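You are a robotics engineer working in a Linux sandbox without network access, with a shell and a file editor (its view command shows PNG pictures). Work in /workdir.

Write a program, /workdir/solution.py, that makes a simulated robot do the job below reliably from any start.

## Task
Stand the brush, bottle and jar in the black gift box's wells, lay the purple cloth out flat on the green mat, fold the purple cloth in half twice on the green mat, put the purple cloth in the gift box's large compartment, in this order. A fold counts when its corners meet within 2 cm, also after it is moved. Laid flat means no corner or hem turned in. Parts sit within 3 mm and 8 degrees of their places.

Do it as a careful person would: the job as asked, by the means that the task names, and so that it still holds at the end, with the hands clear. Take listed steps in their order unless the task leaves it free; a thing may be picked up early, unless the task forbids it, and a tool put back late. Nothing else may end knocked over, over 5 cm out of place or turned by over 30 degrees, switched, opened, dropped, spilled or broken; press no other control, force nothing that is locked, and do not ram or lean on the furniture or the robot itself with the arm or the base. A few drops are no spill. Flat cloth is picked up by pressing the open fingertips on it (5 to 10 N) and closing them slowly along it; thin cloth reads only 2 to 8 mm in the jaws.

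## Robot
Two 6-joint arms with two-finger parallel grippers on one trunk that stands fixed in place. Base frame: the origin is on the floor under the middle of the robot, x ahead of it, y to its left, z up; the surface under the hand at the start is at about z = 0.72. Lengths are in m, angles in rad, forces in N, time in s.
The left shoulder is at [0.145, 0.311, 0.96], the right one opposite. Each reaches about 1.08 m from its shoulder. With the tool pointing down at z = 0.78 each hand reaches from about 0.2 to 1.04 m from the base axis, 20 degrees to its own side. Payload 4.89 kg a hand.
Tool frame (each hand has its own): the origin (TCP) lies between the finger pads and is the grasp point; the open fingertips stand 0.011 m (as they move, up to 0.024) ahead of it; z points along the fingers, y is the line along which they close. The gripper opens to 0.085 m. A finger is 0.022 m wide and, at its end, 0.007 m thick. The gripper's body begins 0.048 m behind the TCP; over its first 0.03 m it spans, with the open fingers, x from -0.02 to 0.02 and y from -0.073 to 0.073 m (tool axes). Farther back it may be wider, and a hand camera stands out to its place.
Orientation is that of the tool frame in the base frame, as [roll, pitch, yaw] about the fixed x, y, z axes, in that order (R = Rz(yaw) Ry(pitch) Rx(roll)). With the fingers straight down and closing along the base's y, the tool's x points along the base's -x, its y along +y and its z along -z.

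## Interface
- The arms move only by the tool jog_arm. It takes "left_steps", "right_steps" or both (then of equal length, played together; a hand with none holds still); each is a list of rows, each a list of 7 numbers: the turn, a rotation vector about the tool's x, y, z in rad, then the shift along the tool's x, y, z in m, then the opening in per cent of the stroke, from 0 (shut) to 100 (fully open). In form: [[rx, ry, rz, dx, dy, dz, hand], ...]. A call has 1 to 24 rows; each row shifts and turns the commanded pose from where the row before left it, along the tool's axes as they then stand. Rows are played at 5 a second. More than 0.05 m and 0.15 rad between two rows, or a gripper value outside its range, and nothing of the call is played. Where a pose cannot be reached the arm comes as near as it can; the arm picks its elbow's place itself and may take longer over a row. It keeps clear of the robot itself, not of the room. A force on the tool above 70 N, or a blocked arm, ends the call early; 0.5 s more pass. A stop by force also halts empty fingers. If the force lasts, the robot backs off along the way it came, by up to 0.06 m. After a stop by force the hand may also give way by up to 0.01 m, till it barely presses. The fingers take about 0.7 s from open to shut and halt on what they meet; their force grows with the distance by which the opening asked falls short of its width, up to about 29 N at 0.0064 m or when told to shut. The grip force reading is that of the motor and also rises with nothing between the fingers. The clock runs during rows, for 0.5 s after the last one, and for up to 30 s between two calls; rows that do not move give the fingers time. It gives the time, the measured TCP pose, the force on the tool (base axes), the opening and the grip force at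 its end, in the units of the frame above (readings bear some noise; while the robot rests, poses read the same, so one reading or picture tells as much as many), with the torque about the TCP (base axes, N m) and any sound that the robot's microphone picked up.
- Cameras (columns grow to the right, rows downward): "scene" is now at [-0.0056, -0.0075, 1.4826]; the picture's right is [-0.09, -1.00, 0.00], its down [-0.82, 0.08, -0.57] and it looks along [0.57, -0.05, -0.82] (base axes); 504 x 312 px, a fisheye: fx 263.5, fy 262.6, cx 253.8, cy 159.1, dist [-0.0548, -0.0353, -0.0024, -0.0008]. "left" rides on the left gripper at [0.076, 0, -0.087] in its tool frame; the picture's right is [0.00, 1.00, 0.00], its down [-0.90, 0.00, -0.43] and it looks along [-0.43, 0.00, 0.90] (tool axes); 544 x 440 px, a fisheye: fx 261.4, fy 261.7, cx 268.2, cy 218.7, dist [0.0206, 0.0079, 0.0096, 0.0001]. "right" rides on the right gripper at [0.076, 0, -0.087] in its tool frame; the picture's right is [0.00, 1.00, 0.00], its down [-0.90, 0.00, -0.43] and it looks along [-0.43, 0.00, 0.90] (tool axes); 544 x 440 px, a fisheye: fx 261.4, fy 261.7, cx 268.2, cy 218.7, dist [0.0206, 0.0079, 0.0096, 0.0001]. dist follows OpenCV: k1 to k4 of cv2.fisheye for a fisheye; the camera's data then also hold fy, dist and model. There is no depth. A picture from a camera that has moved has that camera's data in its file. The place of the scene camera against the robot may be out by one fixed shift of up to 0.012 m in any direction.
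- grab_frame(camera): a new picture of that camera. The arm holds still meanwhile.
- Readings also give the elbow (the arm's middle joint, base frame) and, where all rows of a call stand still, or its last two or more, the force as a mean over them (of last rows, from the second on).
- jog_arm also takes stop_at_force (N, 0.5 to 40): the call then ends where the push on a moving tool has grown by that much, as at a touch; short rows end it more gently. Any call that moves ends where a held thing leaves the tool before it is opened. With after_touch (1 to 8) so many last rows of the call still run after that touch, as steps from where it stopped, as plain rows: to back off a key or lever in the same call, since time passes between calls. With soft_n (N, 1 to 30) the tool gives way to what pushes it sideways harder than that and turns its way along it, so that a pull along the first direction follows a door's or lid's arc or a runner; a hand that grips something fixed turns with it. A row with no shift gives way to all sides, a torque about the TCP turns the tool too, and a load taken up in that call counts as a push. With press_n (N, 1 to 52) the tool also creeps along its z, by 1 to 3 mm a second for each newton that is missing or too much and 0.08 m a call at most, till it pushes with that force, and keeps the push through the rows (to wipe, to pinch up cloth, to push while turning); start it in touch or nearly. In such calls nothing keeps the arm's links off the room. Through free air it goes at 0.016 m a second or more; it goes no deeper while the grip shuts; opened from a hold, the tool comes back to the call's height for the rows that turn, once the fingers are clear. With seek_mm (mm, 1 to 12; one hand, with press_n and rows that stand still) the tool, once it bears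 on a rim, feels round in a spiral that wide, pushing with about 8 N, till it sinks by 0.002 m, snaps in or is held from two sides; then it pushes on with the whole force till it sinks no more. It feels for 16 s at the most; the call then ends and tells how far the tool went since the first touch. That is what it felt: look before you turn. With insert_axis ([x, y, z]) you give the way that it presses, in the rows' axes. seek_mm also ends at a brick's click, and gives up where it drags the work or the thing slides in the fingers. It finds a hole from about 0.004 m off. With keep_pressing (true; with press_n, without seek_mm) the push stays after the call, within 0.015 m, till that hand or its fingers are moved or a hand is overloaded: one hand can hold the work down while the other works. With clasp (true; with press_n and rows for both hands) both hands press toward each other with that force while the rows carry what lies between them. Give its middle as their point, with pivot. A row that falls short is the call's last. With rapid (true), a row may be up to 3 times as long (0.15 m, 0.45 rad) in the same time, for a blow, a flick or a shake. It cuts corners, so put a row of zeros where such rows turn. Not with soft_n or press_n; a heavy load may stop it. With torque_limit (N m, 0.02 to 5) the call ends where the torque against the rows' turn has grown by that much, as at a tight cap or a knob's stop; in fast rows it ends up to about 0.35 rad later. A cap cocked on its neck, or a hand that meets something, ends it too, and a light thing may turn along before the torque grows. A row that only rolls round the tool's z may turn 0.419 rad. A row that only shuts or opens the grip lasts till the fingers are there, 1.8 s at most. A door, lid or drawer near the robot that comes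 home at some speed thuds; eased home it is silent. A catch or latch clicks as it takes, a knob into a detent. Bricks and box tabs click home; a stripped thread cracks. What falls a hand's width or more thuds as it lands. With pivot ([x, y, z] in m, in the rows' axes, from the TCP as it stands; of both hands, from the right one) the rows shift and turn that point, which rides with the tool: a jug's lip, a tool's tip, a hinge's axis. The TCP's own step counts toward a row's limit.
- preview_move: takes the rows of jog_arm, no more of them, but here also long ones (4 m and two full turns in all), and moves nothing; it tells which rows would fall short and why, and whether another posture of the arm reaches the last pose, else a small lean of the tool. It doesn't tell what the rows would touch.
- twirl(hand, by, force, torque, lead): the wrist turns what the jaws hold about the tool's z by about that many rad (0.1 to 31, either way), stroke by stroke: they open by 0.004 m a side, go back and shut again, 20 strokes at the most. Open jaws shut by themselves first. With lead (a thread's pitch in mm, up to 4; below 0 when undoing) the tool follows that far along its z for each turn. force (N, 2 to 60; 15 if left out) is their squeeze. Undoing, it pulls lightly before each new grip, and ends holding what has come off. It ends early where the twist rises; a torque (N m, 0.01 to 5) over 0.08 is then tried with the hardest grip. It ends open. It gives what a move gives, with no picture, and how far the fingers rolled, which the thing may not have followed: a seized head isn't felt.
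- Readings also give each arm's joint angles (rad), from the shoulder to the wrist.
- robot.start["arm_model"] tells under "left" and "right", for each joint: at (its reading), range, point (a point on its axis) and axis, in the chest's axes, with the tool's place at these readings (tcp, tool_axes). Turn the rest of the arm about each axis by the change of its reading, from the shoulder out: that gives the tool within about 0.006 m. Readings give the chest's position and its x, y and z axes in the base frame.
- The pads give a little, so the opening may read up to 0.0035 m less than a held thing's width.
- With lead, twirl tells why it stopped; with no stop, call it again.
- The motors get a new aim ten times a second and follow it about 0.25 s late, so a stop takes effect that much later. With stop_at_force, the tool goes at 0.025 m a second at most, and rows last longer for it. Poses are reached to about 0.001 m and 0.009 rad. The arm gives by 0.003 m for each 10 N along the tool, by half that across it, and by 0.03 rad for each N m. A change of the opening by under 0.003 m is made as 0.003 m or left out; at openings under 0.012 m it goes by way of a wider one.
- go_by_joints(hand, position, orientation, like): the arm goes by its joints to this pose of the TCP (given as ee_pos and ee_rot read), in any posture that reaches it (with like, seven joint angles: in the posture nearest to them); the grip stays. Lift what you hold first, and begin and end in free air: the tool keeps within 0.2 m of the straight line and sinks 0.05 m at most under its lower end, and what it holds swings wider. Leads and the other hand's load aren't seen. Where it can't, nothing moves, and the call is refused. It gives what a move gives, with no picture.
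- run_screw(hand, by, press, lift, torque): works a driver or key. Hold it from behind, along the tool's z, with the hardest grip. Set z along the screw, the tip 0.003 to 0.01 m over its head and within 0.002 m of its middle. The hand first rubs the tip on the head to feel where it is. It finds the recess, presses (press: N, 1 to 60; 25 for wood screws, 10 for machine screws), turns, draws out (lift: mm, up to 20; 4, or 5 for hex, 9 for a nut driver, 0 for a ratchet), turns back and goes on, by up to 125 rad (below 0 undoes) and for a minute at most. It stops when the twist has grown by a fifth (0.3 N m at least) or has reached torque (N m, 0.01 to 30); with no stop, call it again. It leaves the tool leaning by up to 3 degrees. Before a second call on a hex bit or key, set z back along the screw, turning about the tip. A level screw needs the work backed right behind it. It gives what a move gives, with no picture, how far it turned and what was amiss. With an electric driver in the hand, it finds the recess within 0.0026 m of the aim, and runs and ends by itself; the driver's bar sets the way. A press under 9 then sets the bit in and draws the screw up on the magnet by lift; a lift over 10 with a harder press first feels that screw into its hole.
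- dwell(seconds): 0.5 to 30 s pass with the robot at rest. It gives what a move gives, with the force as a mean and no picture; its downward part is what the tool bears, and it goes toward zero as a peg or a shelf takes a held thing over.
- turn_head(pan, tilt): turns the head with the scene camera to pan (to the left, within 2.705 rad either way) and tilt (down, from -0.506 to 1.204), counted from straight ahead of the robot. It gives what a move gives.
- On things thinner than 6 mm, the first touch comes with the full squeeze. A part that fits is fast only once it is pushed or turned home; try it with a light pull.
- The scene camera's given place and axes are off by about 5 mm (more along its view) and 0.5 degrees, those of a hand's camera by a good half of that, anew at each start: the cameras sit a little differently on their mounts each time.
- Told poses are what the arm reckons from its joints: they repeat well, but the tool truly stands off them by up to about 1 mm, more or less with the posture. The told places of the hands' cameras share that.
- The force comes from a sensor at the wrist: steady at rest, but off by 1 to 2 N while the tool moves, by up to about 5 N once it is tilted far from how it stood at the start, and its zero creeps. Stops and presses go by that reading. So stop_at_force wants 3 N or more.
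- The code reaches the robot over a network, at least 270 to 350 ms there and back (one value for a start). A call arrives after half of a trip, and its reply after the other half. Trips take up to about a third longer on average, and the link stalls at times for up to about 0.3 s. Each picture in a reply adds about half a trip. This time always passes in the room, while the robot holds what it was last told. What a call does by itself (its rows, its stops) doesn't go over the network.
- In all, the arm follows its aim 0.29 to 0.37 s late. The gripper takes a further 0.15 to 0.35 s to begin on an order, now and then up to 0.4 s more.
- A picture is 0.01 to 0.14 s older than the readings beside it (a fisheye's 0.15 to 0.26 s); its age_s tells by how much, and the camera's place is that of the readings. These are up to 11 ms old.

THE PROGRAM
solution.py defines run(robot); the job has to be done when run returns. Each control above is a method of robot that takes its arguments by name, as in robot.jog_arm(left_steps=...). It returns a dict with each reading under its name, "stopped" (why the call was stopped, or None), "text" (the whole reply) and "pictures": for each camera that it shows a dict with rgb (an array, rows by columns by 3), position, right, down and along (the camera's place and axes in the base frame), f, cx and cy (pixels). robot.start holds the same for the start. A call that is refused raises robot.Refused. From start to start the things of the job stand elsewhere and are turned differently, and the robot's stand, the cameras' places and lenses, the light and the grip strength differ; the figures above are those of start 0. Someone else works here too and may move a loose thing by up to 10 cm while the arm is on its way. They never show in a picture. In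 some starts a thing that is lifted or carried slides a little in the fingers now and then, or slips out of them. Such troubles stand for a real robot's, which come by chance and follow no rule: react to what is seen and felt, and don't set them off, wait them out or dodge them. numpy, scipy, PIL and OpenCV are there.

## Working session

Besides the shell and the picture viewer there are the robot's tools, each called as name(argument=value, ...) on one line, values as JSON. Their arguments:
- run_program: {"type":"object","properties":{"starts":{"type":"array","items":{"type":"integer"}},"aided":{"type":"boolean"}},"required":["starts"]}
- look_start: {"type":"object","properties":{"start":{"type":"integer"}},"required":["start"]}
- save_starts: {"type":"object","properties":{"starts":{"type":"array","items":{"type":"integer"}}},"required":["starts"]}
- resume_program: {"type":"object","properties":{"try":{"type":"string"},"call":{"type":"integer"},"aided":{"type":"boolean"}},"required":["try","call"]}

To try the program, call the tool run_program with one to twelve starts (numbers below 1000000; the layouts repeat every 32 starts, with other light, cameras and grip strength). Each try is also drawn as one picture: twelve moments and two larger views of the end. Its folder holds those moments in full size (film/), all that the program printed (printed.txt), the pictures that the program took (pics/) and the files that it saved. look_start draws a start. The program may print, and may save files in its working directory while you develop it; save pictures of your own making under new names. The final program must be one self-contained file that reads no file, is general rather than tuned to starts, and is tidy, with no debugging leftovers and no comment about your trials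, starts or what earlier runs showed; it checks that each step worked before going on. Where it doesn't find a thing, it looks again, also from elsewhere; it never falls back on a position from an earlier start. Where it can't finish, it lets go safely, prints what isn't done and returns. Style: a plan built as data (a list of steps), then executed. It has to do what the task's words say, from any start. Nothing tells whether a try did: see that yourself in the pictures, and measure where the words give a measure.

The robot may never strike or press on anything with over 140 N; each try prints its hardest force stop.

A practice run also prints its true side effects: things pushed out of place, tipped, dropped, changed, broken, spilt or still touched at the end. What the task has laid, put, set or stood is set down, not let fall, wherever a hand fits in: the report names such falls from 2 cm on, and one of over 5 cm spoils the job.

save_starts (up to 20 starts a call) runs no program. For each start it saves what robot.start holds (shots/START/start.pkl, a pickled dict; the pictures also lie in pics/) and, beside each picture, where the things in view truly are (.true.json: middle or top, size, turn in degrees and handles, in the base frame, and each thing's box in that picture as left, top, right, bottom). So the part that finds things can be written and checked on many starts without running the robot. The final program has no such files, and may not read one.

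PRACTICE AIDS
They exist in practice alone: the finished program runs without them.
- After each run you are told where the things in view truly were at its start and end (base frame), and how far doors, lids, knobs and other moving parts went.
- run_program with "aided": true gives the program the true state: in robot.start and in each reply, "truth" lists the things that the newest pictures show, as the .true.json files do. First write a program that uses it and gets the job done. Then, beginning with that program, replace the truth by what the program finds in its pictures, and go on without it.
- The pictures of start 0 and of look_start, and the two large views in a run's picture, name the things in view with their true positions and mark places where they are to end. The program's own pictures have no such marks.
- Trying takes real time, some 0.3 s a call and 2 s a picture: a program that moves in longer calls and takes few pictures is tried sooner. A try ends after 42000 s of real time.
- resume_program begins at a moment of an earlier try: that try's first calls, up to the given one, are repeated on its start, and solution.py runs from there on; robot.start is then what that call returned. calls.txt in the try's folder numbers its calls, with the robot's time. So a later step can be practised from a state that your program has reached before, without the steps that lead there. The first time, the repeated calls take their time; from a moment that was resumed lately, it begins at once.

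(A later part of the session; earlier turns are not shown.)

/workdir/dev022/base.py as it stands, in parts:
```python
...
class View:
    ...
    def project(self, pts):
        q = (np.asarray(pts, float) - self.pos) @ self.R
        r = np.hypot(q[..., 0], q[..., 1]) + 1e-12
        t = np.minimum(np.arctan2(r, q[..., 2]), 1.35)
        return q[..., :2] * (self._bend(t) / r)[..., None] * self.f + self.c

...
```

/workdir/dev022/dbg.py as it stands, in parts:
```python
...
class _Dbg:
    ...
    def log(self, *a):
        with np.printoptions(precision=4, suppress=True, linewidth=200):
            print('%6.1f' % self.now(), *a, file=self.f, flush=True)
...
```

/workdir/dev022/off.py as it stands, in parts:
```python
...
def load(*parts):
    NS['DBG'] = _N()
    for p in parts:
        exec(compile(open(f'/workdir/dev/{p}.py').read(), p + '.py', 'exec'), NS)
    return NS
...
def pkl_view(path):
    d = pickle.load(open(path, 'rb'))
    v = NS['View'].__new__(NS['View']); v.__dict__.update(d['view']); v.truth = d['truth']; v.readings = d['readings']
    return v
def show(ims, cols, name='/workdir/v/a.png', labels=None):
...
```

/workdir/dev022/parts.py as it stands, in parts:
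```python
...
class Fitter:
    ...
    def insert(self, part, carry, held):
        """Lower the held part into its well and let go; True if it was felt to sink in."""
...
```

```bash
cd /workdir && cat > t/nips.py <<'EOF'
import sys,re,glob,ast
import numpy as np
for run in sys.argv[1:]:
  for d in sorted(glob.glob(f'/workdir/runs/{run}_start*'),key=lambda r:int(r.split('start')[1])):
    L=open(d+'/log.txt').read().splitlines(); step=''; how=''; op=''
    for l in L:
        r=l[7:].strip() if len(l)>7 else ''
        if r.startswith('STEP'): step='F2' if 'again' in r else 'F1' if 'in half' in r else ''
        if r.startswith('take fold'): how=r[10:]
        if r.startswith('press'):
            m=re.findall(r"\('(\w+)', \[([^\]]*)\]",r); op=r[6:r.index(')')+1]+' Fz '+' '.join(x[1].split(',')[2].strip() for x in m)
        if r.startswith('pinched') and not r.startswith('pinched3') and step:
            m=re.search(r'(\[[\d., ]*\]) (\[\[.*\]\])',r)
            if m:
                c=np.array(ast.literal_eval(m[2]))
                print(run,d.split('start')[1].rjust(2),step,how or op,m[1],sorted(c[:,0].tolist()))
        if r.startswith('TROUBLE') and step and 'missed' in r: print(run,d.split('start')[1].rjust(2),step,how or op,'MISSED')
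EOF
python t/nips.py 019 020 021 022 | sort -k3,3 -s | cut -c1-150; grep -h "^ *[0-9.]* {" runs/021_start*/log.txt | cut -c1-200 | head -12;  grep -h "^ *[0-9.]* {" runs/020_start*/log.txt | cut -c1-200 | head -12
```

```text
020 33 F1 0.048 7 0.031 0.34 [0.0024, 0.0024] [-127, -124, 128, 131]
020 35 F1 0.048 7 0.031 0.39 [0.0023, 0.0023] [-131, -118, 126, 129]
020 36 F1 0.04 7 0.085 0.17 [0.0023, 0.002] [-130, -130, 127, 129]
020 39 F1 0.04 7 0.085 0.18 [0.0024, 0.0024] [-130, -130, 129, 131]
020 42 F1 0.04 7 0.085 0.31 [0.0024, 0.0028] [-133, -131, 126, 130]
020 45 F1 0.048 7 0.031 0.18 [0.0023, 0.0023] [-129, -128, 130, 131]
020 50 F1 0.048 7 0.031 0.18 [0.0024, 0.0024] [-131, -128, 126, 130]
020 57 F1 0.04 7 0.085 0.16 [0.0023, 0.0023] [-131, -130, 128, 130]
020 63 F1 0.04 7 0.085 0.19 [0.0024, 0.0024] [-133, -131, 130, 130]
021 34 F1 0.052 (7, 0.026, 0.0045) 0.56 [0.0023, 0.0023] [-129, -129, 127, 129]
021 69 F1 0.046 (7, 0.026, 0.0045) 0.51 [0.0021, 0.0023] [-130, -125, 129, 131]
021 70 F1 0.046 (7, 0.026, 0.0045) 0.18 [0.0024, 0.0024] [-132, -131, 131, 132]
021 72 F1 0.052 (7, 0.026, 0.0045) 0.29 [0.0025, 0.0025] [-132, -128, 128, 130]
021 75 F1 0.046 (7, 0.026, 0.0045) 0.39 [0.0024, 0.0019] [-133, -131, 130, 131]
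021 76 F1 0.046 (7, 0.026, 0.0045) 0.18 [0.002, 0.002] [-130, -129, 130, 132]
021 78 F1 0.052 (7, 0.026, 0.0045) 0.17 [0.0024, 0.0024] [-132, -125, 131, 131]
021 79 F1 0.052 (7, 0.026, 0.0045) 0.86 [0.0024, 0.0024] [-138, -129, 111, 126]
021 79 F1 0.052 (7, 0.026, 0.00225) 0.97 [0.0027, 0.0024] [-117, -116, 115, 118]
021 81 F1 0.046 (7, 0.026, 0.0045) 0.38 [0.0023, 0.0023] [-130, -128, 127, 130]
021 84 F1 0.046 (7, 0.026, 0.0045) 0.3 [0.0025, 0.0025] [-132, -129, 130, 131]
022 37 F1 0.046 (7, 0.026, 0.0045) 0.36 [0.002, 0.002] [-130, -124, 130, 132]
022 38 F1 0.046 (7, 0.026, 0.0045) 0.18 [0.0024, 0.0024] [-128, -125, 127, 131]
022 40 F1 0.046 (7, 0.026, 0.0045) 0.34 [0.0029, 0.0025] [-130, -126, 125, 128]
022 41 F1 0.046 (7, 0.026, 0.0045) 0.17 [0.0024, 0.0024] [-131, -130, 128, 129]
022 43 F1 0.046 (7, 0.026, 0.0045) 0.36 [0.0023, 0.0023] [-129, -127, 126, 129]
022 44 F1 0.046 (7, 0.026, 0.0045) 0.17 [0.0024, 0.0024] [-131, -128, 129, 133]
022 47 F1 0.046 (7, 0.026, 0.0045) 0.61 [0.002, 0.0023] [-129, -129, 129, 130]
022 53 F1 0.046 (7, 0.026, 0.0045) 0.18 [0.002, 0.002] [-128, -122, 130, 130]
022 83 F1 0.046 (7, 0.026, 0.00225) 0.9 [0.0024, 0.0024] [-129, -127, 114, 131]
020 33 F2 0.048 10 0.029 0.7 [0.0043, 0.0043] [-133, -131, 111, 115]
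020 35 F2 0.043 10 0.029 0.74 [0.0044, 0.006] [-133, -130, 114, 131]
020 36 F2 0.048 10 0.029 0.64 [0.0052, 0.0035] [-124, -109, 127, 130]
020 39 F2 0.04 10 0.085 0.64 [0.0024, 0.0044] [-131, -128, 124, 133]
020 42 F2 0.043 10 0.029 0.78 [0.0048, 0.0028] [-134, -129, 126, 129]
020 45 F2 0.048 10 0.029 0.63 [0.0043, 0.004] [-127, -114, 128, 131]
020 50 F2 0.043 10 0.029 0.64 [0.0032, 0.0044] [-129, -123, 129, 130]
020 57 F2 0.04 10 0.085 0.65 [0.0032, 0.0021] [-143, -130, 132, 137]
020 63 F2 0.043 10 0.029 0.65 [0.0024, 0.0028] [-133, -119, 129, 130]
021 34 F2 0.052 (10, 0.026, 0.0058) 0.7 [0.0031, 0.0035] [-128, -118, 111, 125]
021 69 F2 0.06 (10, 0.024, 0.0058) 0.7 [0.0039, 0.0057] [-113, -112, 114, 117]
021 69 F2 0.06 (10, 0.024, 0.0029) 0.7 [0.0039, 0.0065] [-115, -114, 112, 115]
021 70 F2 0.052 (10, 0.026, 0.0075) 0.65 [0.0032, 0.0041] [-132, -125, 129, 131]
021 72 F2 0.052 (10, 0.026, 0.0058) 0.69 [0.0047, 0.0043] [-143, -129, 115, 116]
021 72 F2 0.052 (10, 0.026, 0.0029) 0.69 [0.0097, 0.0043] [-129, -112, 113, 117]
021 75 F2 0.06 (10, 0.024, 0.0058) 0.74 [0.0049, 0.0051] [-127, -113, 114, 116]
021 76 F2 0.052 (10, 0.026, 0.0075) 0.64 [0.004, 0.0036] [-130, -111, 127, 128]
021 78 F2 0.052 (10, 0.026, 0.0058) 0.64 [0.0044, 0.0048] [-129, -114, 114, 128]
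021 79 F2 0.046 (10, 0.026, 0.0058) 0.74 [0.0048, 0.0036] [-130, -114, 130, 131]
021 81 F2 0.06 (10, 0.024, 0.0058) 0.7 [0.0052, 0.004] [-116, -113, 117, 127]
021 84 F2 0.052 (10, 0.026, 0.0075) 0.7 [0.0055, 0.0053] [-133, -130, 126, 131]
022 37 F2 0.05 (10, 0.026, 0.0078) 0.7 [0.0032, 0.0052] [-131, -129, 117, 125]
022 38 F2 0.05 (10, 0.026, 0.0078) 0.65 [0.002, 0.0032] [-119, -115, 130, 138]
022 40 F2 0.05 (10, 0.026, 0.0078) 0.7 [0.0021, 0.0051] [-131, -130, 124, 132]
022 41 F2 0.05 (10, 0.026, 0.0078) 0.65 [0.0096, 0.0035] [-133, -128, 104, 131]
022 43 F2 0.05 (10, 0.026, 0.0078) 0.64 [0.0043, 0.0047] [-133, -130, 102, 114]
022 44 F2 0.05 (10, 0.026, 0.0078) 0.65 [0.0036, 0.0036] [-123, -98, 129, 131]
022 47 F2 0.05 (10, 0.026, 0.0078) 0.68 [0.0033, 0.004] [-118, -115, 124, 128]
022 47 F2 0.05 (10, 0.026, 0.0078) 0.68 [0.0033, 0.005] [-113, -112, 109, 114]
022 47 F2 0.05 (10, 0.026, 0.0078) 0.76 [0.0036, 0.0043] [-113, -112, 109, 114]
022 47 F2 0.05 (10, 0.026, 0.0078) 1.29 [0.0033, 0.005] [-112, -111, 107, 115]
022 53 F2 0.05 (10, 0.026, 0.0078) 0.64 [0.0036, 0.0036] [-124, -111, 125, 126]
022 83 F2 0.05 (10, 0.026, 0.0078) 0.89 [0.0043, 0.0105] [-134, -128, 116, 135]
022 83 F2 0.05 (10, 0.026, 0.0078) 0.85 [0.0041, 0.0105] [-130, -126, 115, 133]
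   0.0 {'budget': 520, 'cap': 1000000000.0, 'edge': 0, 'lenient': True, 'run': 0.09, 'fold1': (0.052, 7, 0.026, 0.0045), 'fold2': (0.052, 10, 0.026, 0.0058)}
   0.0 {'budget': 520, 'cap': 1000000000.0, 'edge': 1, 'lenient': True, 'run': 0.09, 'fold1': (0.052, 7, 0.026, 0.0045), 'fold2': (0.046, 10, 0.026, 0.0058)}
   0.0 {'budget': 520, 'cap': 1000000000.0, 'edge': 0, 'lenient': True, 'run': 0.125, 'fold1': (0.046, 7, 0.026, 0.0045), 'fold2': (0.06, 10, 0.024, 0.0058)}
   0.0 {'budget': 520, 'cap': 1000000000.0, 'edge': 1, 'lenient': True, 'run': 0.09, 'fold1': (0.046, 7, 0.026, 0.0045), 'fold2': (0.052, 10, 0.026, 0.0075)}
   0.0 {'budget': 520, 'cap': 1000000000.0, 'edge': 0, 'lenient': True, 'run': 0.09, 'fold1': (0.052, 7, 0.026, 0.0045), 'fold2': (0.052, 10, 0.026, 0.0058)}
   0.0 {'budget': 520, 'cap': 1000000000.0, 'edge': 1, 'lenient': True, 'run': 0.125, 'fold1': (0.052, 7, 0.026, 0.0045), 'fold2': (0.046, 10, 0.026, 0.0058)}
   0.0 {'budget': 520, 'cap': 1000000000.0, 'edge': 0, 'lenient': True, 'run': 0.09, 'fold1': (0.046, 7, 0.026, 0.0045), 'fold2': (0.06, 10, 0.024, 0.0058)}
   0.0 {'budget': 520, 'cap': 1000000000.0, 'edge': 1, 'lenient': True, 'run': 0.09, 'fold1': (0.046, 7, 0.026, 0.0045), 'fold2': (0.052, 10, 0.026, 0.0075)}
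   0.0 {'budget': 520, 'cap': 1000000000.0, 'edge': 0, 'lenient': True, 'run': 0.125, 'fold1': (0.052, 7, 0.026, 0.0045), 'fold2': (0.052, 10, 0.026, 0.0058)}
   0.0 {'budget': 520, 'cap': 1000000000.0, 'edge': 1, 'lenient': True, 'run': 0.09, 'fold1': (0.052, 7, 0.026, 0.0045), 'fold2': (0.046, 10, 0.026, 0.0058)}
   0.0 {'budget': 520, 'cap': 1000000000.0, 'edge': 0, 'lenient': True, 'run': 0.09, 'fold1': (0.046, 7, 0.026, 0.0045), 'fold2': (0.06, 10, 0.024, 0.0058)}
   0.0 {'budget': 520, 'cap': 1000000000.0, 'edge': 1, 'lenient': True, 'run': 0.125, 'fold1': (0.046, 7, 0.026, 0.0045), 'fold2': (0.052, 10, 0.026, 0.0075)}
   0.0 {'budget': 560, 'cap': 1000000000.0, 'edge': 0, 'sweep': 0.045, 'fold1': (0.048, 7, 0.031), 'fold2': (0.048, 10, 0.029), 'stow': 'free'}
   0.0 {'budget': 560, 'cap': 1000000000.0, 'edge': 1, 'sweep': 0.045, 'fold1': (0.048, 7, 0.031), 'fold2': (0.04, 10, 0.085), 'stow': 'pressed'}
   0.0 {'budget': 560, 'cap': 1000000000.0, 'edge': 0, 'sweep': 0.045, 'fold1': (0.048, 7, 0.031), 'fold2': (0.043, 10, 0.029), 'stow': 'free'}
   0.0 {'budget': 560, 'cap': 1000000000.0, 'edge': 1, 'sweep': 0.045, 'fold1': (0.04, 7, 0.085), 'fold2': (0.048, 10, 0.029), 'stow': 'pressed'}
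   0.0 {'budget': 560, 'cap': 1000000000.0, 'edge': 0, 'sweep': 0.02, 'fold1': (0.04, 7, 0.085), 'fold2': (0.04, 10, 0.085), 'stow': 'ridge'}
   0.0 {'budget': 560, 'cap': 1000000000.0, 'edge': 1, 'sweep': 0.02, 'fold1': (0.04, 7, 0.085), 'fold2': (0.043, 10, 0.029), 'stow': 'free'}
   0.0 {'budget': 560, 'cap': 1000000000.0, 'edge': 0, 'sweep': 0.045, 'fold1': (0.048, 7, 0.031), 'fold2': (0.048, 10, 0.029), 'stow': 'pressed'}
   0.0 {'budget': 560, 'cap': 1000000000.0, 'edge': 1, 'sweep': 0.045, 'fold1': (0.048, 7, 0.031), 'fold2': (0.04, 10, 0.085), 'stow': 'free'}
   0.0 {'budget': 560, 'cap': 1000000000.0, 'edge': 0, 'sweep': 0.045, 'fold1': (0.048, 7, 0.031), 'fold2': (0.043, 10, 0.029), 'stow': 'pressed'}
   0.0 {'budget': 560, 'cap': 1000000000.0, 'edge': 1, 'sweep': 0.045, 'fold1': (0.04, 7, 0.085), 'fold2': (0.048, 10, 0.029), 'stow': 'ridge'}
   0.0 {'budget': 560, 'cap': 1000000000.0, 'edge': 0, 'sweep': 0.02, 'fold1': (0.04, 7, 0.085), 'fold2': (0.04, 10, 0.085), 'stow': 'free'}
   0.0 {'budget': 560, 'cap': 1000000000.0, 'edge': 1, 'sweep': 0.02, 'fold1': (0.04, 7, 0.085), 'fold2': (0.043, 10, 0.029), 'stow': 'pressed'}
```

```bash
cd /workdir && for r in 020; do for d in runs/${r}_start*; do echo "== $d"; awk '/STEP fold the purple cloth in half again/{p=1} /STEP lay/{p=0} /STEP put/{p=0} p' $d/log.txt | grep "take fold\|FOLDED2\|pinched \|hanging\|carried\| shut\|pinched3" | sed 's/np.float64//g; s/ v [0-9]*//' | cut -c8-190 | sed 's/  */ /g' | grep -v "shut" ; done; done | head -90; for r in 022; do for s in 41 43 44 47 53 83; do d=runs/${r}_start$s; echo "== $d"; awk '/STEP fold the purple cloth in half again/{p=1} /STEP lay/{p=0} p' $d/log.txt | grep "FOLDED2\|pinched \|hanging\|carried\|pinched3" | sed 's/np.float64//g; s/ v [0-9]*//' | cut -c8-190 |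 sed 's/  */ /g' ; done; done
```

```text
== runs/020_start33
 take fold 0.048 10 0.029 0.7
 pinched [0.0043, 0.0043] [[-133, 69, -12], [-131, 71, -15], [115, 86, -15], [111, 84, -10]]
 hanging [0.0043, 0.0043] [[-27, 75, -125], [-14, 71, -133], [0, 76, -134], [8, 77, -123]]
 carried [0.0049, 0.0043] [[-134, 71, -2], [-133, 72, -8], [-129, 75, -8], [-111, 79, -8]]
FOLDED2 24 [[-6, -3, 7], [-6, -3, 1], [-3, 0, 1], [15, 5, 1]]
== runs/020_start34
== runs/020_start35
 take fold 0.043 10 0.029 0.74
 pinched [0.0044, 0.006] [[-133, 79, -12], [-130, 74, -14], [131, 72, -14], [114, 60, -13]]
 hanging [0.0044, 0.006] [[-14, 78, -133], [-7, 71, -134], [8, 73, -135], [6, 58, -119]]
 carried [0.0044, 0.006] [[-133, 80, -3], [-131, 75, -7], [-128, 77, -7], [-104, 63, -5]]
FOLDED2 34 [[-10, 6, 5], [-7, 1, 1], [-4, 3, 1], [21, -10, 3]]
== runs/020_start36
 take fold 0.048 10 0.029 0.64
 pinched [0.0052, 0.0035] [[127, 57, -9], [-109, 86, -15], [-124, 82, -15], [130, 63, -15]]
 hanging [0.0049, 0.0035] [[-25, -46, -117], [-5, -77, -123], [-9, -75, -135], [-20, -60, -133]]
 carried [0.0049, 0.0041] [[-121, -55, 4], [-112, -84, -1], [-132, -75, -5], [-133, -68, -3]]
FOLDED2 31 [[3, 15, 13], [12, -14, 8], [-7, -3, 4], [-8, 2, 6]]
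== runs/020_start39
 take fold 0.04 10 0.085 0.64
 pinched [0.0024, 0.0044] [[133, 72, -13], [-128, 74, -13], [-131, 77, -10], [124, 74, -9]]
 hanging [0.0024, 0.0044] [[3, -62, -140], [14, -59, -138], [19, -81, -126], [-14, -70, -127]]
 carried [0.0024, 0.0048] [[-138, -60, -8], [-133, -51, -8], [-108, -76, -8], [-127, -68, -1]]
FOLDED2 36 [[-12, 5, 1], [-5, 12, 1], [19, -14, 1], [-1, -2, 9]]
== runs/020_start42
 take fold 0.043 10 0.029 0.78
 pinched [0.0048, 0.0028] [[-134, 77, -10], [-129, 73, -14], [129, 78, -14], [126, 79, -11]]
 hanging [0.0048, 0.0028] [[-30, 78, -126], [5, 74, -128], [7, 79, -134], [14, 77, -126]]
 carried [0.0048, 0.0028] [[-134, 80, 1], [-129, 76, -7], [-127, 79, -7], [-107, 83, -7]]
FOLDED2 29 [[-10, 1, 9], [-5, -3, 1], [-2, 0, 1], [18, 3, 1]]
== runs/020_start45
 take fold 0.048 10 0.029 0.63
 pinched [0.0043, 0.004] [[-127, 72, -12], [131, 70, -17], [128, 73, -3], [-114, 83, -13]]
 hanging [0.0043, 0.004] [[5, -58, -135], [-3, -69, -135], [-21, -76, -125], [46, -72, -109]]
 carried [0.0043, 0.0036] [[-125, -53, -8], [-134, -64, -8], [-132, -73, 6], [-71, -72, -8]]
FOLDED2 64 [[-10, 13, 1], [-18, 1, 1], [-17, -6, 14], [46, -8, 1]]
== runs/020_start48
== runs/020_start50
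 take fold 0.043 10 0.029 0.64
 pinched [0.0032, 0.0044] [[-129, 64, -11], [-123, 63, -11], [130, 69, 0], [129, 63, -15]]
 hanging [0.0032, 0.0044] [[7, -42, -131], [19, -36, -127], [-20, -74, -127], [-6, -63, -135]]
 carried [0.0032, 0.0044] [[-112, -36, -8], [-93, -36, -8], [-130, -72, 7], [-127, -63, -8]]
FOLDED2 55 [[4, 15, 1], [24, 16, 1], [-15, -20, 16], [-12, -11, 1]]
== runs/020_start51
== runs/020_start57
 take fold 0.04 10 0.085 0.65
 pinched [0.0032, 0.0021] [[-143, 48, -13], [-130, 60, -8], [132, 74, -8], [137, 69, -13]]
 hanging [0.0032, 0.0021] [[-30, -19, -156], [-26, 34, -130], [15, 71, -131], [32, 4, -159]]
 carried [0.0036, 0.0021] [[-144, 10, -8], [-130, 52, -8], [-105, 86, -6], [-100, 4, -8]]
FOLDED2 85 [[-25, -27, 1], [-10, 14, 1], [15, 48, 3], [20, -34, 1]]
== runs/020_start63
 take fold 0.043 10 0.029 0.65
 pinched [0.0024, 0.0028] [[129, 74, -14], [130, 72, -15], [-133, 74, -15], [-119, 76, -10]]
 hanging [0.0024, 0.0028] [[6, 72, -134], [1, 64, -141], [-4, 74, -141], [-10, 67, -130]]
 carried [0.0024, 0.0028] [[-113, 75, -6], [-130, 63, -8], [-134, 74, -6], [-129, 76, 1]]
FOLDED2 22 [[14, 2, 4], [-4, -9, 1], [-7, 3, 3], [-3, 3, 9]]
== runs/022_start41
 pinched [0.0096, 0.0035] [[-133, 71, -19], [-128, 77, -21], [131, 69, -21], [104, 67, -3]]
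 hanging [0.0096, 0.0035] [[17, -69, -135], [9, -68, -142], [3, -74, -141], [-17, -70, -112]]
 carried [0.0096, 0.0035] [[-125, -73, -2], [-140, -62, -5], [-140, -70, -4], [-110, -70, 14]]
FOLDED2 36 [[4, -4, 6], [-11, 6, 3], [-11, -1, 4], [18, -1, 23]]
 pinched3 [0.0019] [[-126, -67, -14], [-141, -54, -18], [-141, -61, -16], [-106, -63, 0]]
 hanging3 [0.0019] [[-10, -64, -149], [66, 58, -224], [-63, 1, -231], [-33, -53, -114]]
 carried3 [0.0019] [[-140, -64, 13], [-106, 53, -7], [-168, -36, -19], [-114, -67, 4]]
FOLDED2 123 [[-8, -36, 33], [26, 81, 13], [-36, -7, 1], [18, -38, 24]]
== runs/022_start43
 pinched [0.0043, 0.0047] [[-133, 64, -18], [102, 76, -18], [114, 90, -7], [-130, 64, -14]]
 hanging [0.0043, 0.0047] [[-8, 69, -137], [-14, 75, -105], [3, 95, -106], [-11, 63, -133]]
 carried [0.0043, 0.0039] [[-137, 75, -7], [-108, 83, 6], [-105, 98, -7], [-133, 72, 1]]
FOLDED2 39 [[-16, -7, 1], [13, 1, 14], [16, 16, 1], [-13, -10, 8]]
 pinched3 [0.0062] [[-137, 63, -17], [-106, 71, -6], [-106, 87, -19], [-131, 60, -9]]
 hanging3 [0.0043] [[-24, 8, -151], [-17, 18, -133], [6, 21, -146], [-28, 9, -141]]
 carried3 [0.0043] [[-138, 62, 9], [-124, 60, 4], [-125, 72, -7], [-132, 58, 9]]
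FOLDED2 22 [[-9, -1, 28], [6, -3, 24], [4, 9, 13], [-2, -4, 29]]
== runs/022_start44
 pinched [0.0036, 0.0036] [[-123, 85, -21], [131, 76, -21], [129, 76, -19], [-98, 89, -20]]
 hanging [0.0036, 0.0036] [[-5, 78, -138], [-1, 72, -139], [15, 82, -127], [-12, 84, -117]]
 carried [0.0036, 0.0036] [[-138, 78, -3], [-138, 73, -4], [-121, 84, -8], [-114, 86, -3]]
FOLDED2 26 [[-10, -2, 6], [-10, -7, 5], [7, 4, 1], [14, 5, 6]]
 pinched3 [0.0043] [[-141, 70, -15], [-141, 65, -16], [-124, 75, -19], [-119, 78, -14]]
 hanging3 [0.0032] [[-14, 67, -144], [-5, 62, -146], [11, 74, -138], [-25, 61, -135]]
 carried3 [0.0032] [[-140, 71, -1], [-141, 67, -2], [-129, 76, -6], [-130, 69, 1]]
FOLDED2 15 [[-6, 0, 19], [-6, -4, 17], [5, 5, 13], [7, -2, 20]]
== runs/022_start47
 pinched [0.0033, 0.004] [[124, 58, -10], [-115, 69, -15], [-118, 68, -20], [128, 60, -20]]
 pinched [0.0033, 0.005] [[109, 57, -10], [-113, 85, -17], [-112, 87, -20], [114, 58, -20]]
 pinched [0.0036, 0.0043] [[109, 57, -11], [-113, 83, -18], [-112, 86, -21], [114, 59, -21]]
 pinched [0.0033, 0.005] [[107, 57, -14], [-112, 82, -19], [-111, 84, -22], [115, 58, -22]]
== runs/022_start53
 pinched [0.0036, 0.0036] [[126, 64, -6], [-111, 74, -15], [-124, 67, -21], [125, 65, -21]]
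 hanging [0.0032, 0.0036] [[-36, -57, -122], [8, -66, -124], [5, -61, -139], [4, -63, -135]]
 carried [0.0036, 0.0041] [[-128, -66, 14], [-113, -72, -9], [-130, -62, -9], [-132, -66, -7]]
FOLDED2 29 [[-4, 1, 23], [13, -5, 1], [-3, 4, 1], [-5, 1, 3]]
 pinched3 [0.0036] [[-113, -65, 6], [-109, -73, -19], [-127, -64, -19], [-128, -67, -17]]
 hanging3 [0.0036] [[-30, -45, -124], [27, -63, -132], [10, -64, -136], [6, -49, -138]]
 carried3 [0.0036] [[-120, -55, 19], [-121, -74, -7], [-131, -73, -5], [-136, -57, -4]]
FOLDED2 32 [[7, 10, 39], [6, -9, 13], [-4, -8, 15], [-9, 8, 15]]
== runs/022_start83
 pinched [0.0043, 0.0105] [[-134, 65, -17], [116, 69, -17], [135, 56, -20], [-128, 69, -20]]
 pinched [0.0041, 0.0105] [[-130, 52, -19], [115, 67, -16], [133, 59, -20], [-126, 57, -20]]
 hanging [0.0035, 0.0105] [[-10, 34, -131], [-5, 71, -118], [14, 31, -154], [-6, 11, -143]]
 carried [0.0041, 0.0105] [[-137, 45, -5], [-112, 81, -9], [-158, 31, -9], [-147, 11, -7]]
FOLDED2 78 [[2, 3, 6], [26, 39, 1], [-20, -11, 1], [-8, -31, 3]]
 pinched3 [0.0019] [[-106, 62, -24], [-73, 90, -28], [-127, 49, -28], [-120, 27, -26]]
 hanging3 [0.0019] [[-10, 48, -123], [-4, 52, -151], [53, 111, -202], [22, -18, -199]]
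 carried3 [0.0027] [[-116, 67, 18], [-142, 56, 11], [-89, 96, 0], [-164, -60, 26]]
FOLDED2 176 [[11, 27, 37], [-14, 17, 31], [39, 56, 20], [-37, -100, 46]]
```

```bash
cd /workdir && sed -n 1,12p runs/022_start44/calls.txt | cut -c1-160; wc -l runs/022_start44/calls.txt; grep "STEP\|real" runs/022_start44/log.txt | cut -c1-120; awk '$1>340 && $1<790' runs/022_start44/log.txt | cut -c1-110 | head -90
```

```text
1 4.1 s jog_arm
2 5.7 s turn_head
3 6.0 s grab_frame
4 8.1 s turn_head
5 8.4 s grab_frame
6 10.1 s turn_head
7 10.4 s grab_frame
8 17.2 s jog_arm
9 18.6 s jog_arm
10 18.9 s grab_frame
11 23.6 s jog_arm
12 23.9 s grab_frame
339 runs/022_start44/calls.txt
   0.0 STEP find the green mat and the gift box 0 real 0
  10.1 STEP calibrate the hands' cameras 0 real 33
  86.8 STEP stand the brush in its well 0 real 236
 178.9 STEP stand the bottle in its well 0 real 468
 250.0 STEP stand the jar in its well 0 real 657
 318.8 STEP lay the purple cloth out flat on the green mat 0 real 860
 585.9 STEP fold the purple cloth in half 0 real 3107
 648.9 STEP fold the purple cloth in half again 0 real 3559
 732.7 STEP put the purple cloth in the large compartment 0 real 4152
 809.7 STEP see that the parts still stand in their wells 0 real 4504
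 831.0 real 4552.6849138736725
 349.0      press (7, 0.085, 0.0) [('left', [-2.3, 0.3, 7.5], [-0.06, -0.03, -0.01], 0.0051, 0.0084)]
 350.6      nip [('left', [-1.45, -0.0, -0.0], 0.0064, 4.2)]
 366.4 kite v 55 open 0.34 top 43 sides [113 152 149 172] dg [262  80] [[59, -319, 17], [52, -207, 3], [-6, -6
 366.4      seen 0.31 [162 300 162 300] gaps [ 3 73 52 20] [ 3 73 52 20] flaw 279.5
 366.4      kite length 0.278
 380.6      press (7, 0.085, 0.0) [('right', [-1.2, -2.8, 8.0], [0.09, -0.04, -0.01], 0.0021, 0.008)]
 382.2      nip [('right', [-0.49, 0.0, -0.0], 0.008, 6.1)]
 389.6      span 0.22 0.288
 389.6      taut left opening 0.0064 [[1, -20, 1], [-29, -89, -148]]
 389.6      taut right opening 0.008 [[7, -3, -19], [26, 172, -155]]
 405.6      unpinch [('left', array([-1.6, -0.4,  5.8]), np.float64(0.0041)), ('right', array([1.1, 1.9, 4.7])
 413.4      best hem 3.59 idle 0 (-0.55, array([-1., -0.]), np.float64(2.32))
 413.4 hem v 57 open 0.35 top 38 sides [157 253 203 108] dg [292  88] [[207, -194, 15], [66, -125, 8], [188, 9
 413.4      seen 0.34 [260  13 289 133] gaps [  2   2   0 -35] [12  2  2  6] flaw 284.0
 432.7      press (7, 0.085, 0.0) [('left', [0.5, -0.8, 6.9], [-0.18, -0.12, 0.01], 0.0025, 0.0064), ('right',
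 434.9      nip [('left', [0.68, 0.0, -0.01], 0.0024, 25.6), ('right', [2.76, 0.0, 0.01], 0.0071, 7.8)]
 441.7      span 0.177 0.209
 441.7      taut left opening 0.0024 [[-4, -5, -32], [-14, -181, -15]]
 441.7      taut right opening 0.0041 [[-15, 28, -15], [-5, 204, -32]]
 457.4      unpinch [('left', array([-1.4, -1.7,  8.4]), np.float64(0.0017)), ('right', array([0.9, 0.3, 4.3])
 467.6      best hem 0.55 idle 0 (0.31, array([1., 0.]), np.float64(0.39))
 467.6 hem v 59 open 0.83 top 30 sides [287 227 228 281] dg [333 383] [[182, -184, 20], [-99, -241, 10], [-104
 467.6      seen 0.86 [238 288 293 256] gaps [3 8 8 4] [3 8 8 4] flaw 63.4
 484.1      press (7, 0.085, 0.0) [('left', [2.0, 1.1, 7.1], [0.01, -0.04, 0.01], 0.0017, 0.0024), ('right', [
 485.7      nip [('left', [-1.15, -0.0, 0.0], 0.0024, 26.2), ('right', [0.46, 0.0, -0.0], 0.0028, 25.9)]
 491.7      span 0.193 0.221
 491.7      taut left opening 0.0024 [[3, 12, -12], [10, -227, -18]]
 491.7      taut right opening 0.0028 [[8, -6, -18], [1, 233, -12]]
 507.4      unpinch [('left', array([-1.4, -1.6,  7. ]), np.float64(0.0019)), ('right', array([-1.8,  2.1,  7.
 508.7 stopped stopped in row 1 (right hand): the held thing left the tool; the commanded pose is now the meas
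 515.5 rough v 61 open 0.97 top 12 sides [285 291 276 293] dg [414 395] [[252, -226, 1], [-32, -209, 9], [-25,
 515.5      seen 1.0 [290 291 287 287] gaps [ 1  4 16  1] [ 1  4 16  1] flaw 15.7
 515.5      slide [-0.0881 -0.0705] -0.03 0.0 0.0
 539.4 rough v 64 open 0.97 top 17 sides [289 292 282 284] dg [417 394] [[173, -151, 1], [-116, -145, 9], [-11
 539.4      seen 1.0 [293 286 283 288] gaps [ 1  5 14  3] [ 1  5 14  3] flaw 13.7
 539.4      iron 2 2 0.15
 555.1      unpinch [('right', array([-2.6,  1.7,  8.6]), np.float64(0.0023)), ('left', array([-2.7, -2.3,  7.
 562.7 rough v 65 open 1.0 top 9 sides [293 291 287 296] dg [419 407] [[179, -151, 1], [-114, -145, 9], [-116,
 562.7      seen 1.01 [288 288 290 290] gaps [2 2 8 2] [2 2 8 2] flaw 8.0
 562.7      iron 2 2 0.15
 578.3      unpinch [('right', array([-1.8,  0.7,  5.9]), np.float64(0.0023)), ('left', array([-2. , -0.6,  4.
 585.9 rough v 66 open 0.99 top 9 sides [293 290 287 296] dg [417 407] [[182, -150, 1], [-111, -145, 9], [-113
 585.9      seen 1.01 [288 291 291 287] gaps [2 7 2 1] [2 7 2 1] flaw 7.1
 585.9 STEP fold the purple cloth in half 0 real 3107
 588.4 flat v 67 open 0.99 top 9 sides [293 290 287 296] dg [417 407] [[182, -150, 1], [-111, -145, 9], [-113,
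 588.4      seen 1.01 [289 291 291 288] gaps [2 8 2 1] [2 8 2 1] flaw 7.6
 588.4      take fold 0.046 (7, 0.026, 0.0045) 0.17
 606.9      press (7, 0.026, 0.0045) [('left', [0.2, -0.5, 2.5], [0.0, -0.01, 0.04], 0.0021, 0.0188), ('right'
 615.5      shut [('left', [0.2, 0.3, -0.4], 0.0037, 0.0024), ('right', [0.2, -0.8, -0.6], 0.0029, 0.0024)]
 617.1      nip [('left', [-0.01, 0.0, -0.0], 0.0024, 25.8), ('right', [-0.01, -0.0, 0.0], 0.0024, 25.9)]
 617.1      pinched v 72 [0.0024, 0.0024] [[133, -149, -17], [129, 145, -8], [-131, 147, -17], [-128, -143, -1
 617.1      reaches [130. 125. 130. 133.]
 617.1      laying 0.52 lead [-0.0006  1.    ] tip 0.68 at [0.48  0.032]
 623.1      hanging v 73 [0.0024, 0.0024] [[11, -150, -135], [15, 141, -134], [3, 146, -132], [-6, -141, -133]
 627.9      carried v 74 [0.0024, 0.0024] [[-133, -152, -5], [-134, 145, -5], [-133, 146, -4], [-131, -143, -2
 627.9        lean [array([-0.68, -0.  ]), array([-0.68,  0.  ])] [array([0.3541, 0.0873, 0.7262]), array([0.6
 648.9 folded1 v 76 open 0.51 top 11 sides [297   2 289  10] dg [298 288] [[182, 41, 1], [-115, 30, 1], [-116,
 648.9      seen 0.51 [293 142 294 143] gaps [1 4 1 4] [1 4 1 4] flaw 145.0
 648.9 FOLDED1 [(10, [-1, -9, -3]), (2, [-2, -1, -1])]
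 648.9 STEP fold the purple cloth in half again 0 real 3559
 648.9      take fold 0.05 (10, 0.026, 0.0078) 0.65
 667.4      press (10, 0.026, 0.0078) [('right', [-1.0, -1.1, 10.0], [-0.06, 0.23, 0.0], 0.004, 0.0237), ('lef
 681.7      shut [('right', [0.3, -0.3, 0.5], 0.0082, 0.0036), ('left', [-0.3, 0.2, 0.0], 0.0076, 0.0036)]
 683.3      nip [('right', [1.55, 0.0, 0.15], 0.0036, 26.1), ('left', [-1.58, -0.01, -0.15], 0.0036, 26.2)]
 683.3      pinched v 81 [0.0036, 0.0036] [[-123, 85, -21], [131, 76, -21], [129, 76, -19], [-98, 89, -20]]
 683.3      reaches [132. 133. 131. 123.]
 683.3      laying 0.71 lead [-1.      0.0089] tip 0.6 at [0.528 0.004]
 692.8      hanging v 82 [0.0036, 0.0036] [[-5, 78, -138], [-1, 72, -139], [15, 82, -127], [-12, 84, -117]]
 697.7      carried v 83 [0.0036, 0.0036] [[-138, 78, -3], [-138, 73, -4], [-121, 84, -8], [-114, 86, -3]]
 697.7        lean [array([-0.59,  0.16]), array([-0.61, -0.16])] [array([0.4729, 0.0508, 0.7282]), array([ 0.
 717.2 folded2 v 85 open 0.27 top 27 sides [ 5 20  9 25] dg [18 26] [[165, 80, 6], [165, 75, 5], [148, 85, 1],
 717.2      seen 0.27 [158 145 147 145] gaps [4 6 2 2] [4 6 2 2] flaw 151.6
 717.2 FOLDED2 26 [[-10, -2, 6], [-10, -7, 5], [7, 4, 1], [14, 5, 6]]
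 717.2      neat True
 732.7      closeup fold2 v 87
 732.7 STEP put the purple cloth in the large compartment 0 real 4152
 732.7      stow hand right box hand right
 750.2 box 1.0 [-1.1 -0.2 -0. ] 0.6 tilt 0.0
 767.4      press (0, 0.0, 0.002) [('right', [1.2, 0.0, 2.2], [-0.02, 0.17, 0.0], 0.0147, 0.0405)]
 771.2      shut [('right', [0.4, 0.3, 2.5], 0.0065, 0.0048)]
 772.8      nip [('right', [1.5, 0.6, -0.04], 0.0043, 2.7)]
 772.8      pinched3 v 92 [0.0043] [[-141, 70, -15], [-141, 65, -16], [-124, 75, -19], [-119, 78, -14]]
 772.8      stowing 0.29 tip [ 0.45  -6.069  3.     0.069  0.006 -0.451]
 780.5      hanging3 v 93 [0.0032] [[-14, 67, -144], [-5, 62, -146], [11, 74, -138], [-25, 61, -135]]
 786.2      carried3 v 94 [0.0032] [[-140, 71, -1], [-141, 67, -2], [-129, 76, -6], [-130, 69, 1]]
```

```bash
cd /workdir && for r in 021 022; do for d in runs/${r}_start*; do awk '/STEP fold the purple cloth in half [0-9]/{p=1} /STEP fold the purple cloth in half again/{p=0} /STEP lay/{p=0} p' $d/log.txt | grep " flat v\|FOLDED1\|hanging\|carried" | sed 's/np.float64//g; s/ v [0-9]*//; s/\[0.00[0-9]*, 0.00[0-9]*\]//' | cut -c8-190 | sed 's/  */ /g' | awk -v d=${d#runs/} '/^flat/{n=split($0,a,"]"); s=""; for(i=3;i<=6;i++){m=split(a[i],b,","); s=s b[m]}; printf "%s h%s\n", d, s; next} {print}' ; done; done | head -90
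```

```text
021_start34 h 6 6 11 2
 hanging [[15, -145, -133], [11, 143, -128], [-24, 147, -124], [4, -141, -136]]
 carried [[-126, -153, -4], [-133, 142, -4], [-131, 144, 5], [-131, -147, 1]]
FOLDED1 [(9, [6, -5, -4]), (9, [0, -3, -9])]
021_start69 h 4 1 3 4
 hanging [[4, 147, -133], [-6, -139, -136], [-14, -141, -132], [-6, 145, -127]]
 carried [[-133, 146, -4], [-128, -148, 4], [-128, -148, 6], [-134, 143, 2]]
FOLDED1 [(7, [1, 3, -6]), (1, [0, 0, -1])]
021_start70 h 1 1 2 2
 hanging [[-2, 145, -137], [7, -143, -133], [9, -150, -135], [4, 145, -135]]
 carried [[-134, 146, -3], [-133, -145, -2], [-133, -149, -4], [-132, 148, -4]]
FOLDED1 [(3, [-3, -1, 1]), (4, [0, 4, 2])]
021_start72 h 1 8 3 1
 hanging [[0, 146, -133], [-7, -140, -133], [5, -147, -133], [5, 143, -133]]
 carried [[-133, 147, 2], [-132, -142, 5], [-131, -148, -4], [-130, 146, -1]]
FOLDED1 [(3, [-1, 1, 3]), (11, [-2, 6, 9])]
021_start75 h 8 4 3 1
 hanging [[19, -149, -132], [-3, 144, -134], [-7, 150, -127], [10, -132, -136]]
 carried [[-127, -154, -3], [-135, 144, -3], [-135, 146, 2], [-132, -143, -3]]
FOLDED1 [(11, [5, -10, 0]), (4, [0, -2, -4])]
021_start76 h 8 9 8 2
 hanging [[28, -145, -127], [11, 139, -135], [-16, 144, -133], [-1, -145, -134]]
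 carried [[-129, -154, -3], [-132, 142, -3], [-133, 145, 8], [-132, -147, 1]]
FOLDED1 [(10, [4, -8, -4]), (13, [2, -3, -12])]
021_start78 h 6 2 8 3
 hanging [[-33, 149, -125], [-17, -141, -135], [-7, -145, -131], [-3, 147, -135]]
 carried [[-133, 150, 5], [-134, -144, 5], [-127, -148, -4], [-134, 149, -4]]
FOLDED1 [(9, [1, 1, 9]), (12, [-8, 4, 8])]
021_start79 h 2 6 1 4
021_start79 h 3 6 1 3
021_start79 h 2 6 1 5
021_start79 h 2 6 1 5
 hanging [[15, -139, -130], [18, 149, -114], [9, 147, -118], [-1, -145, -120]]
 carried [[-116, -146, -3], [-113, 151, -4], [-121, 146, -3], [-116, -151, 1]]
FOLDED1 [(14, [5, -10, -7]), (25, [-24, -9, 0])]
021_start81 h 4 7 3 2
 hanging [[-18, -147, -133], [3, -137, -134], [-5, 146, -131], [-18, 146, -127]]
 carried [[-131, -151, 0], [-128, -146, -4], [-129, 146, -4], [-133, 144, 0]]
FOLDED1 [(7, [-3, -5, 4]), (5, [-3, -2, 4])]
021_start84 h 3 2 1 5
 hanging [[5, 149, -133], [-13, 145, -127], [8, -147, -135], [11, -141, -135]]
 carried [[-132, 149, -3], [-132, 143, 2], [-133, -150, -3], [-128, -147, -3]]
FOLDED1 [(8, [1, 6, -5]), (5, [3, 4, -1])]
022_start37 h 1 1 1 7
 hanging [[8, 147, -134], [5, 138, -120], [1, -144, -131], [9, -146, -133]]
 carried [[-134, 147, -5], [-133, 143, -3], [-127, -148, -3], [-130, -149, -5]]
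FOLDED1 [(5, [-1, 4, -2]), (4, [-3, -1, -2])]
022_start38 h 3 1 3 2
 hanging [[13, -137, -136], [19, 141, -114], [23, 151, -127], [1, -137, -134]]
 carried [[-135, -133, -6], [-101, 154, -6], [-130, 157, -6], [-135, -138, -2]]
FOLDED1 [(6, [0, 5, -4]), (33, [33, 0, -1])]
022_start40 h 1 14 7 6
 hanging [[2, -144, -131], [8, -138, -131], [11, 149, -131], [-7, 142, -125]]
 carried [[-132, -147, -4], [-130, -148, -5], [-132, 149, -5], [-129, 142, 3]]
FOLDED1 [(1, [-1, 0, 1]), (11, [3, -7, 8])]
022_start41 h 1 5 2 14
 hanging [[-13, -154, -125], [4, -145, -132], [5, 151, -136], [-14, 132, -131]]
 carried [[-127, -153, -3], [-133, -145, -5], [-133, 153, -5], [-128, 133, 13]]
FOLDED1 [(10, [5, -8, 2]), (27, [4, -20, 18])]
022_start43 h 5 13 9 4
 hanging [[5, -144, -134], [15, 138, -122], [-8, 148, -121], [-4, -143, -133]]
 carried [[-131, -149, -5], [-118, 131, -5], [-131, 145, 5], [-132, -147, 0]]
FOLDED1 [(5, [1, -2, -5]), (22, [13, -14, -10])]
022_start44 h 1 9 1 1
 hanging [[11, -150, -135], [15, 141, -134], [3, 146, -132], [-6, -141, -133]]
 carried [[-133, -152, -5], [-134, 145, -5], [-133, 146, -4], [-131, -143, -2]]
FOLDED1 [(10, [-1, -9, -3]), (2, [-2, -1, -1])]
022_start47 h 4 4 1 3
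 hanging [[-32, 144, -123], [-1, -138, -136], [10, -143, -136], [-4, 144, -130]]
 carried [[-132, 140, 6], [-131, -146, 2], [-130, -149, -4], [-134, 144, -3]]
FOLDED1 [(10, [2, -4, 9]), (7, [-1, 3, 6])]
022_start53 h 8 4 2 24
 hanging [[-27, 147, -127], [-1, -140, -134], [10, -148, -132], [30, 134, -125]]
 carried [[-132, 150, 1], [-134, -144, 0], [-131, -151, -6], [-132, 141, -6]]
FOLDED1 [(10, [-1, 8, 6]), (9, [-4, 6, 6])]
022_start83 h 2 4 1 4
022_start83 h 2 4 1 4
 hanging [[-1, -140, -136], [-13, 149, -122], [26, 155, -116], [9, -135, -138]]
 carried [[-128, -147, -6], [-133, 145, -5], [-119, 158, -7], [-132, -137, -7]]
FOLDED1 [(10, [4, -9, 1]), (19, [-12, -14, 2])]
```

```bash
cd /workdir && cat dev/off.py t/cz.py t/pv.py | head -90; grep -H "closeup" runs/022_start*/log.txt | sed 's/runs\///; s/\/log.txt//'
```

```text
"""offline helpers"""
import sys, json, pickle, glob, os
sys.path.insert(0, '/workdir/dev')
import numpy as np, cv2
from PIL import Image
NS = {}
class _N:
    def __getattr__(s, k): return lambda *a, **k: None
def load(*parts):
    NS['DBG'] = _N()
    for p in parts:
        exec(compile(open(f'/workdir/dev/{p}.py').read(), p + '.py', 'exec'), NS)
    return NS
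def file_view(path):
    j = json.load(open(path + '.json'))
    j = j.get('camera', j)
    j['rgb'] = np.array(Image.open(path + '.png').convert('RGB'))
    v = NS['View'](j, None, (0., 0.)); v.opening = None if 'scene' in path else 100
    return v
def pkl_view(path):
    d = pickle.load(open(path, 'rb'))
    v = NS['View'].__new__(NS['View']); v.__dict__.update(d['view']); v.truth = d['truth']; v.readings = d['readings']
    return v
def show(ims, cols, name='/workdir/v/a.png', labels=None):
    h = max(i.shape[0] for i in ims); w = max(i.shape[1] for i in ims)
    rows = (len(ims) + cols - 1) // cols
    W = np.zeros((rows * h, cols * w, 3), np.uint8)
    for k, i in enumerate(ims):
        if i.ndim == 2: i = np.dstack([i] * 3)
        i = np.ascontiguousarray(i.astype(np.uint8))
        if labels: cv2.putText(i, str(labels[k]), (2, 11), cv2.FONT_HERSHEY_PLAIN, 0.9, (255, 255, 0), 1)
        W[(k // cols) * h:(k // cols) * h + i.shape[0], (k % cols) * w:(k % cols) * w + i.shape[1]] = i
    cv2.imwrite(name, W[..., ::-1]); print(W.shape)
import sys; sys.path.insert(0,'/workdir/dev')
from off import *
N=load('core','things')
ims=[];labs=[]
for a in sys.argv[2:]:
    r,s,n,k=a.split(':'); v=pkl_view(f'/workdir/runs/{r}_start{s}/d/v{int(n):03d}.pkl')
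    c=np.array(v.truth['purple cloth']['own_corners'])[int(k)]
    p=v.project(c); x,y=p.round().astype(int); h=int(0.04*260/np.linalg.norm(c-v.place))
    im=cv2.copyMakeBorder(v.rgb,h,h,h,h,cv2.BORDER_CONSTANT)[y:y+2*h,x:x+2*h]
    im=cv2.resize(np.clip(im*1.6,0,255).astype(np.uint8),(240,240),interpolation=cv2.INTER_CUBIC); cv2.circle(im,(120,120),3,(255,255,0),1)
    ims.append(im); labs.append(a+' z%d'%((c[2]-.72)*1000))
show(ims,int(sys.argv[1]),labels=labs)
import sys; sys.path.insert(0,'/workdir/dev')
from off import *
N=load('core','things')
ims=[];labs=[]
for a in sys.argv[2:]:
    r,s,n=a.split(':'); v=pkl_view(f'/workdir/runs/{r}_start{s}/d/v{int(n):03d}.pkl'); ims.append(v.rgb); labs.append(a)
show(ims,int(sys.argv[1]),labels=labs)
022_start37: 752.8      closeup fold2 v 95
022_start37: 829.9      closeup stowed v 106
022_start38: 727.0      closeup fold2 v 87
022_start38: 806.2      closeup stowed v 98
022_start40: 925.5      closeup fold2 v 94
022_start40:1005.9      closeup stowed v 105
022_start41: 721.8      closeup fold2 v 91
022_start41: 793.4      closeup stowed v 102
022_start43: 798.0      closeup fold2 v 86
022_start43: 876.0      closeup stowed v 97
022_start44: 732.7      closeup fold2 v 87
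022_start44: 809.7      closeup stowed v 98
022_start53: 710.8      closeup fold2 v 92
022_start53: 785.6      closeup stowed v 103
022_start83:1082.4      closeup fold2 v 119
022_start83:1147.7      closeup stowed v 130
```

```bash
cd /workdir && python - <<'EOF'
import sys; sys.path.insert(0,'/workdir/dev')
from off import *
N=load('core','things')
ims=[];labs=[]
for s,n in ((37,95),(38,87),(40,94),(41,91),(43,86),(44,87),(53,92),(37,106),(43,97),(44,98),(53,103),(40,105)):
    v=pkl_view(f'/workdir/runs/022_start{s}/d/v{n:03d}.pkl')
    c=np.array(v.truth['purple cloth']['own_corners']); m=c.mean(0)
    x,y=v.project(m).round().astype(int); h=int(0.06*260/np.linalg.norm(m-v.place))
    im=cv2.copyMakeBorder(v.rgb,h,h,h,h,cv2.BORDER_CONSTANT)[y:y+2*h,x:x+2*h]
    im=cv2.resize(np.clip(im*1.7,0,255).astype(np.uint8),(300,300),interpolation=cv2.INTER_CUBIC)
    for k,p in enumerate(c):
        q=((v.project(p)-(x-h,y-h))*300/(2*h)).round().astype(int); cv2.circle(im,tuple(int(t) for t in q),2,(255,255,0),1)
    ims.append(im); labs.append(f'{s} {n} '+str(((c[:,2]-.72)*1000).round().astype(int)))
show(ims,4,labels=labs)
EOF
```

```text
(900, 1200, 3)
```

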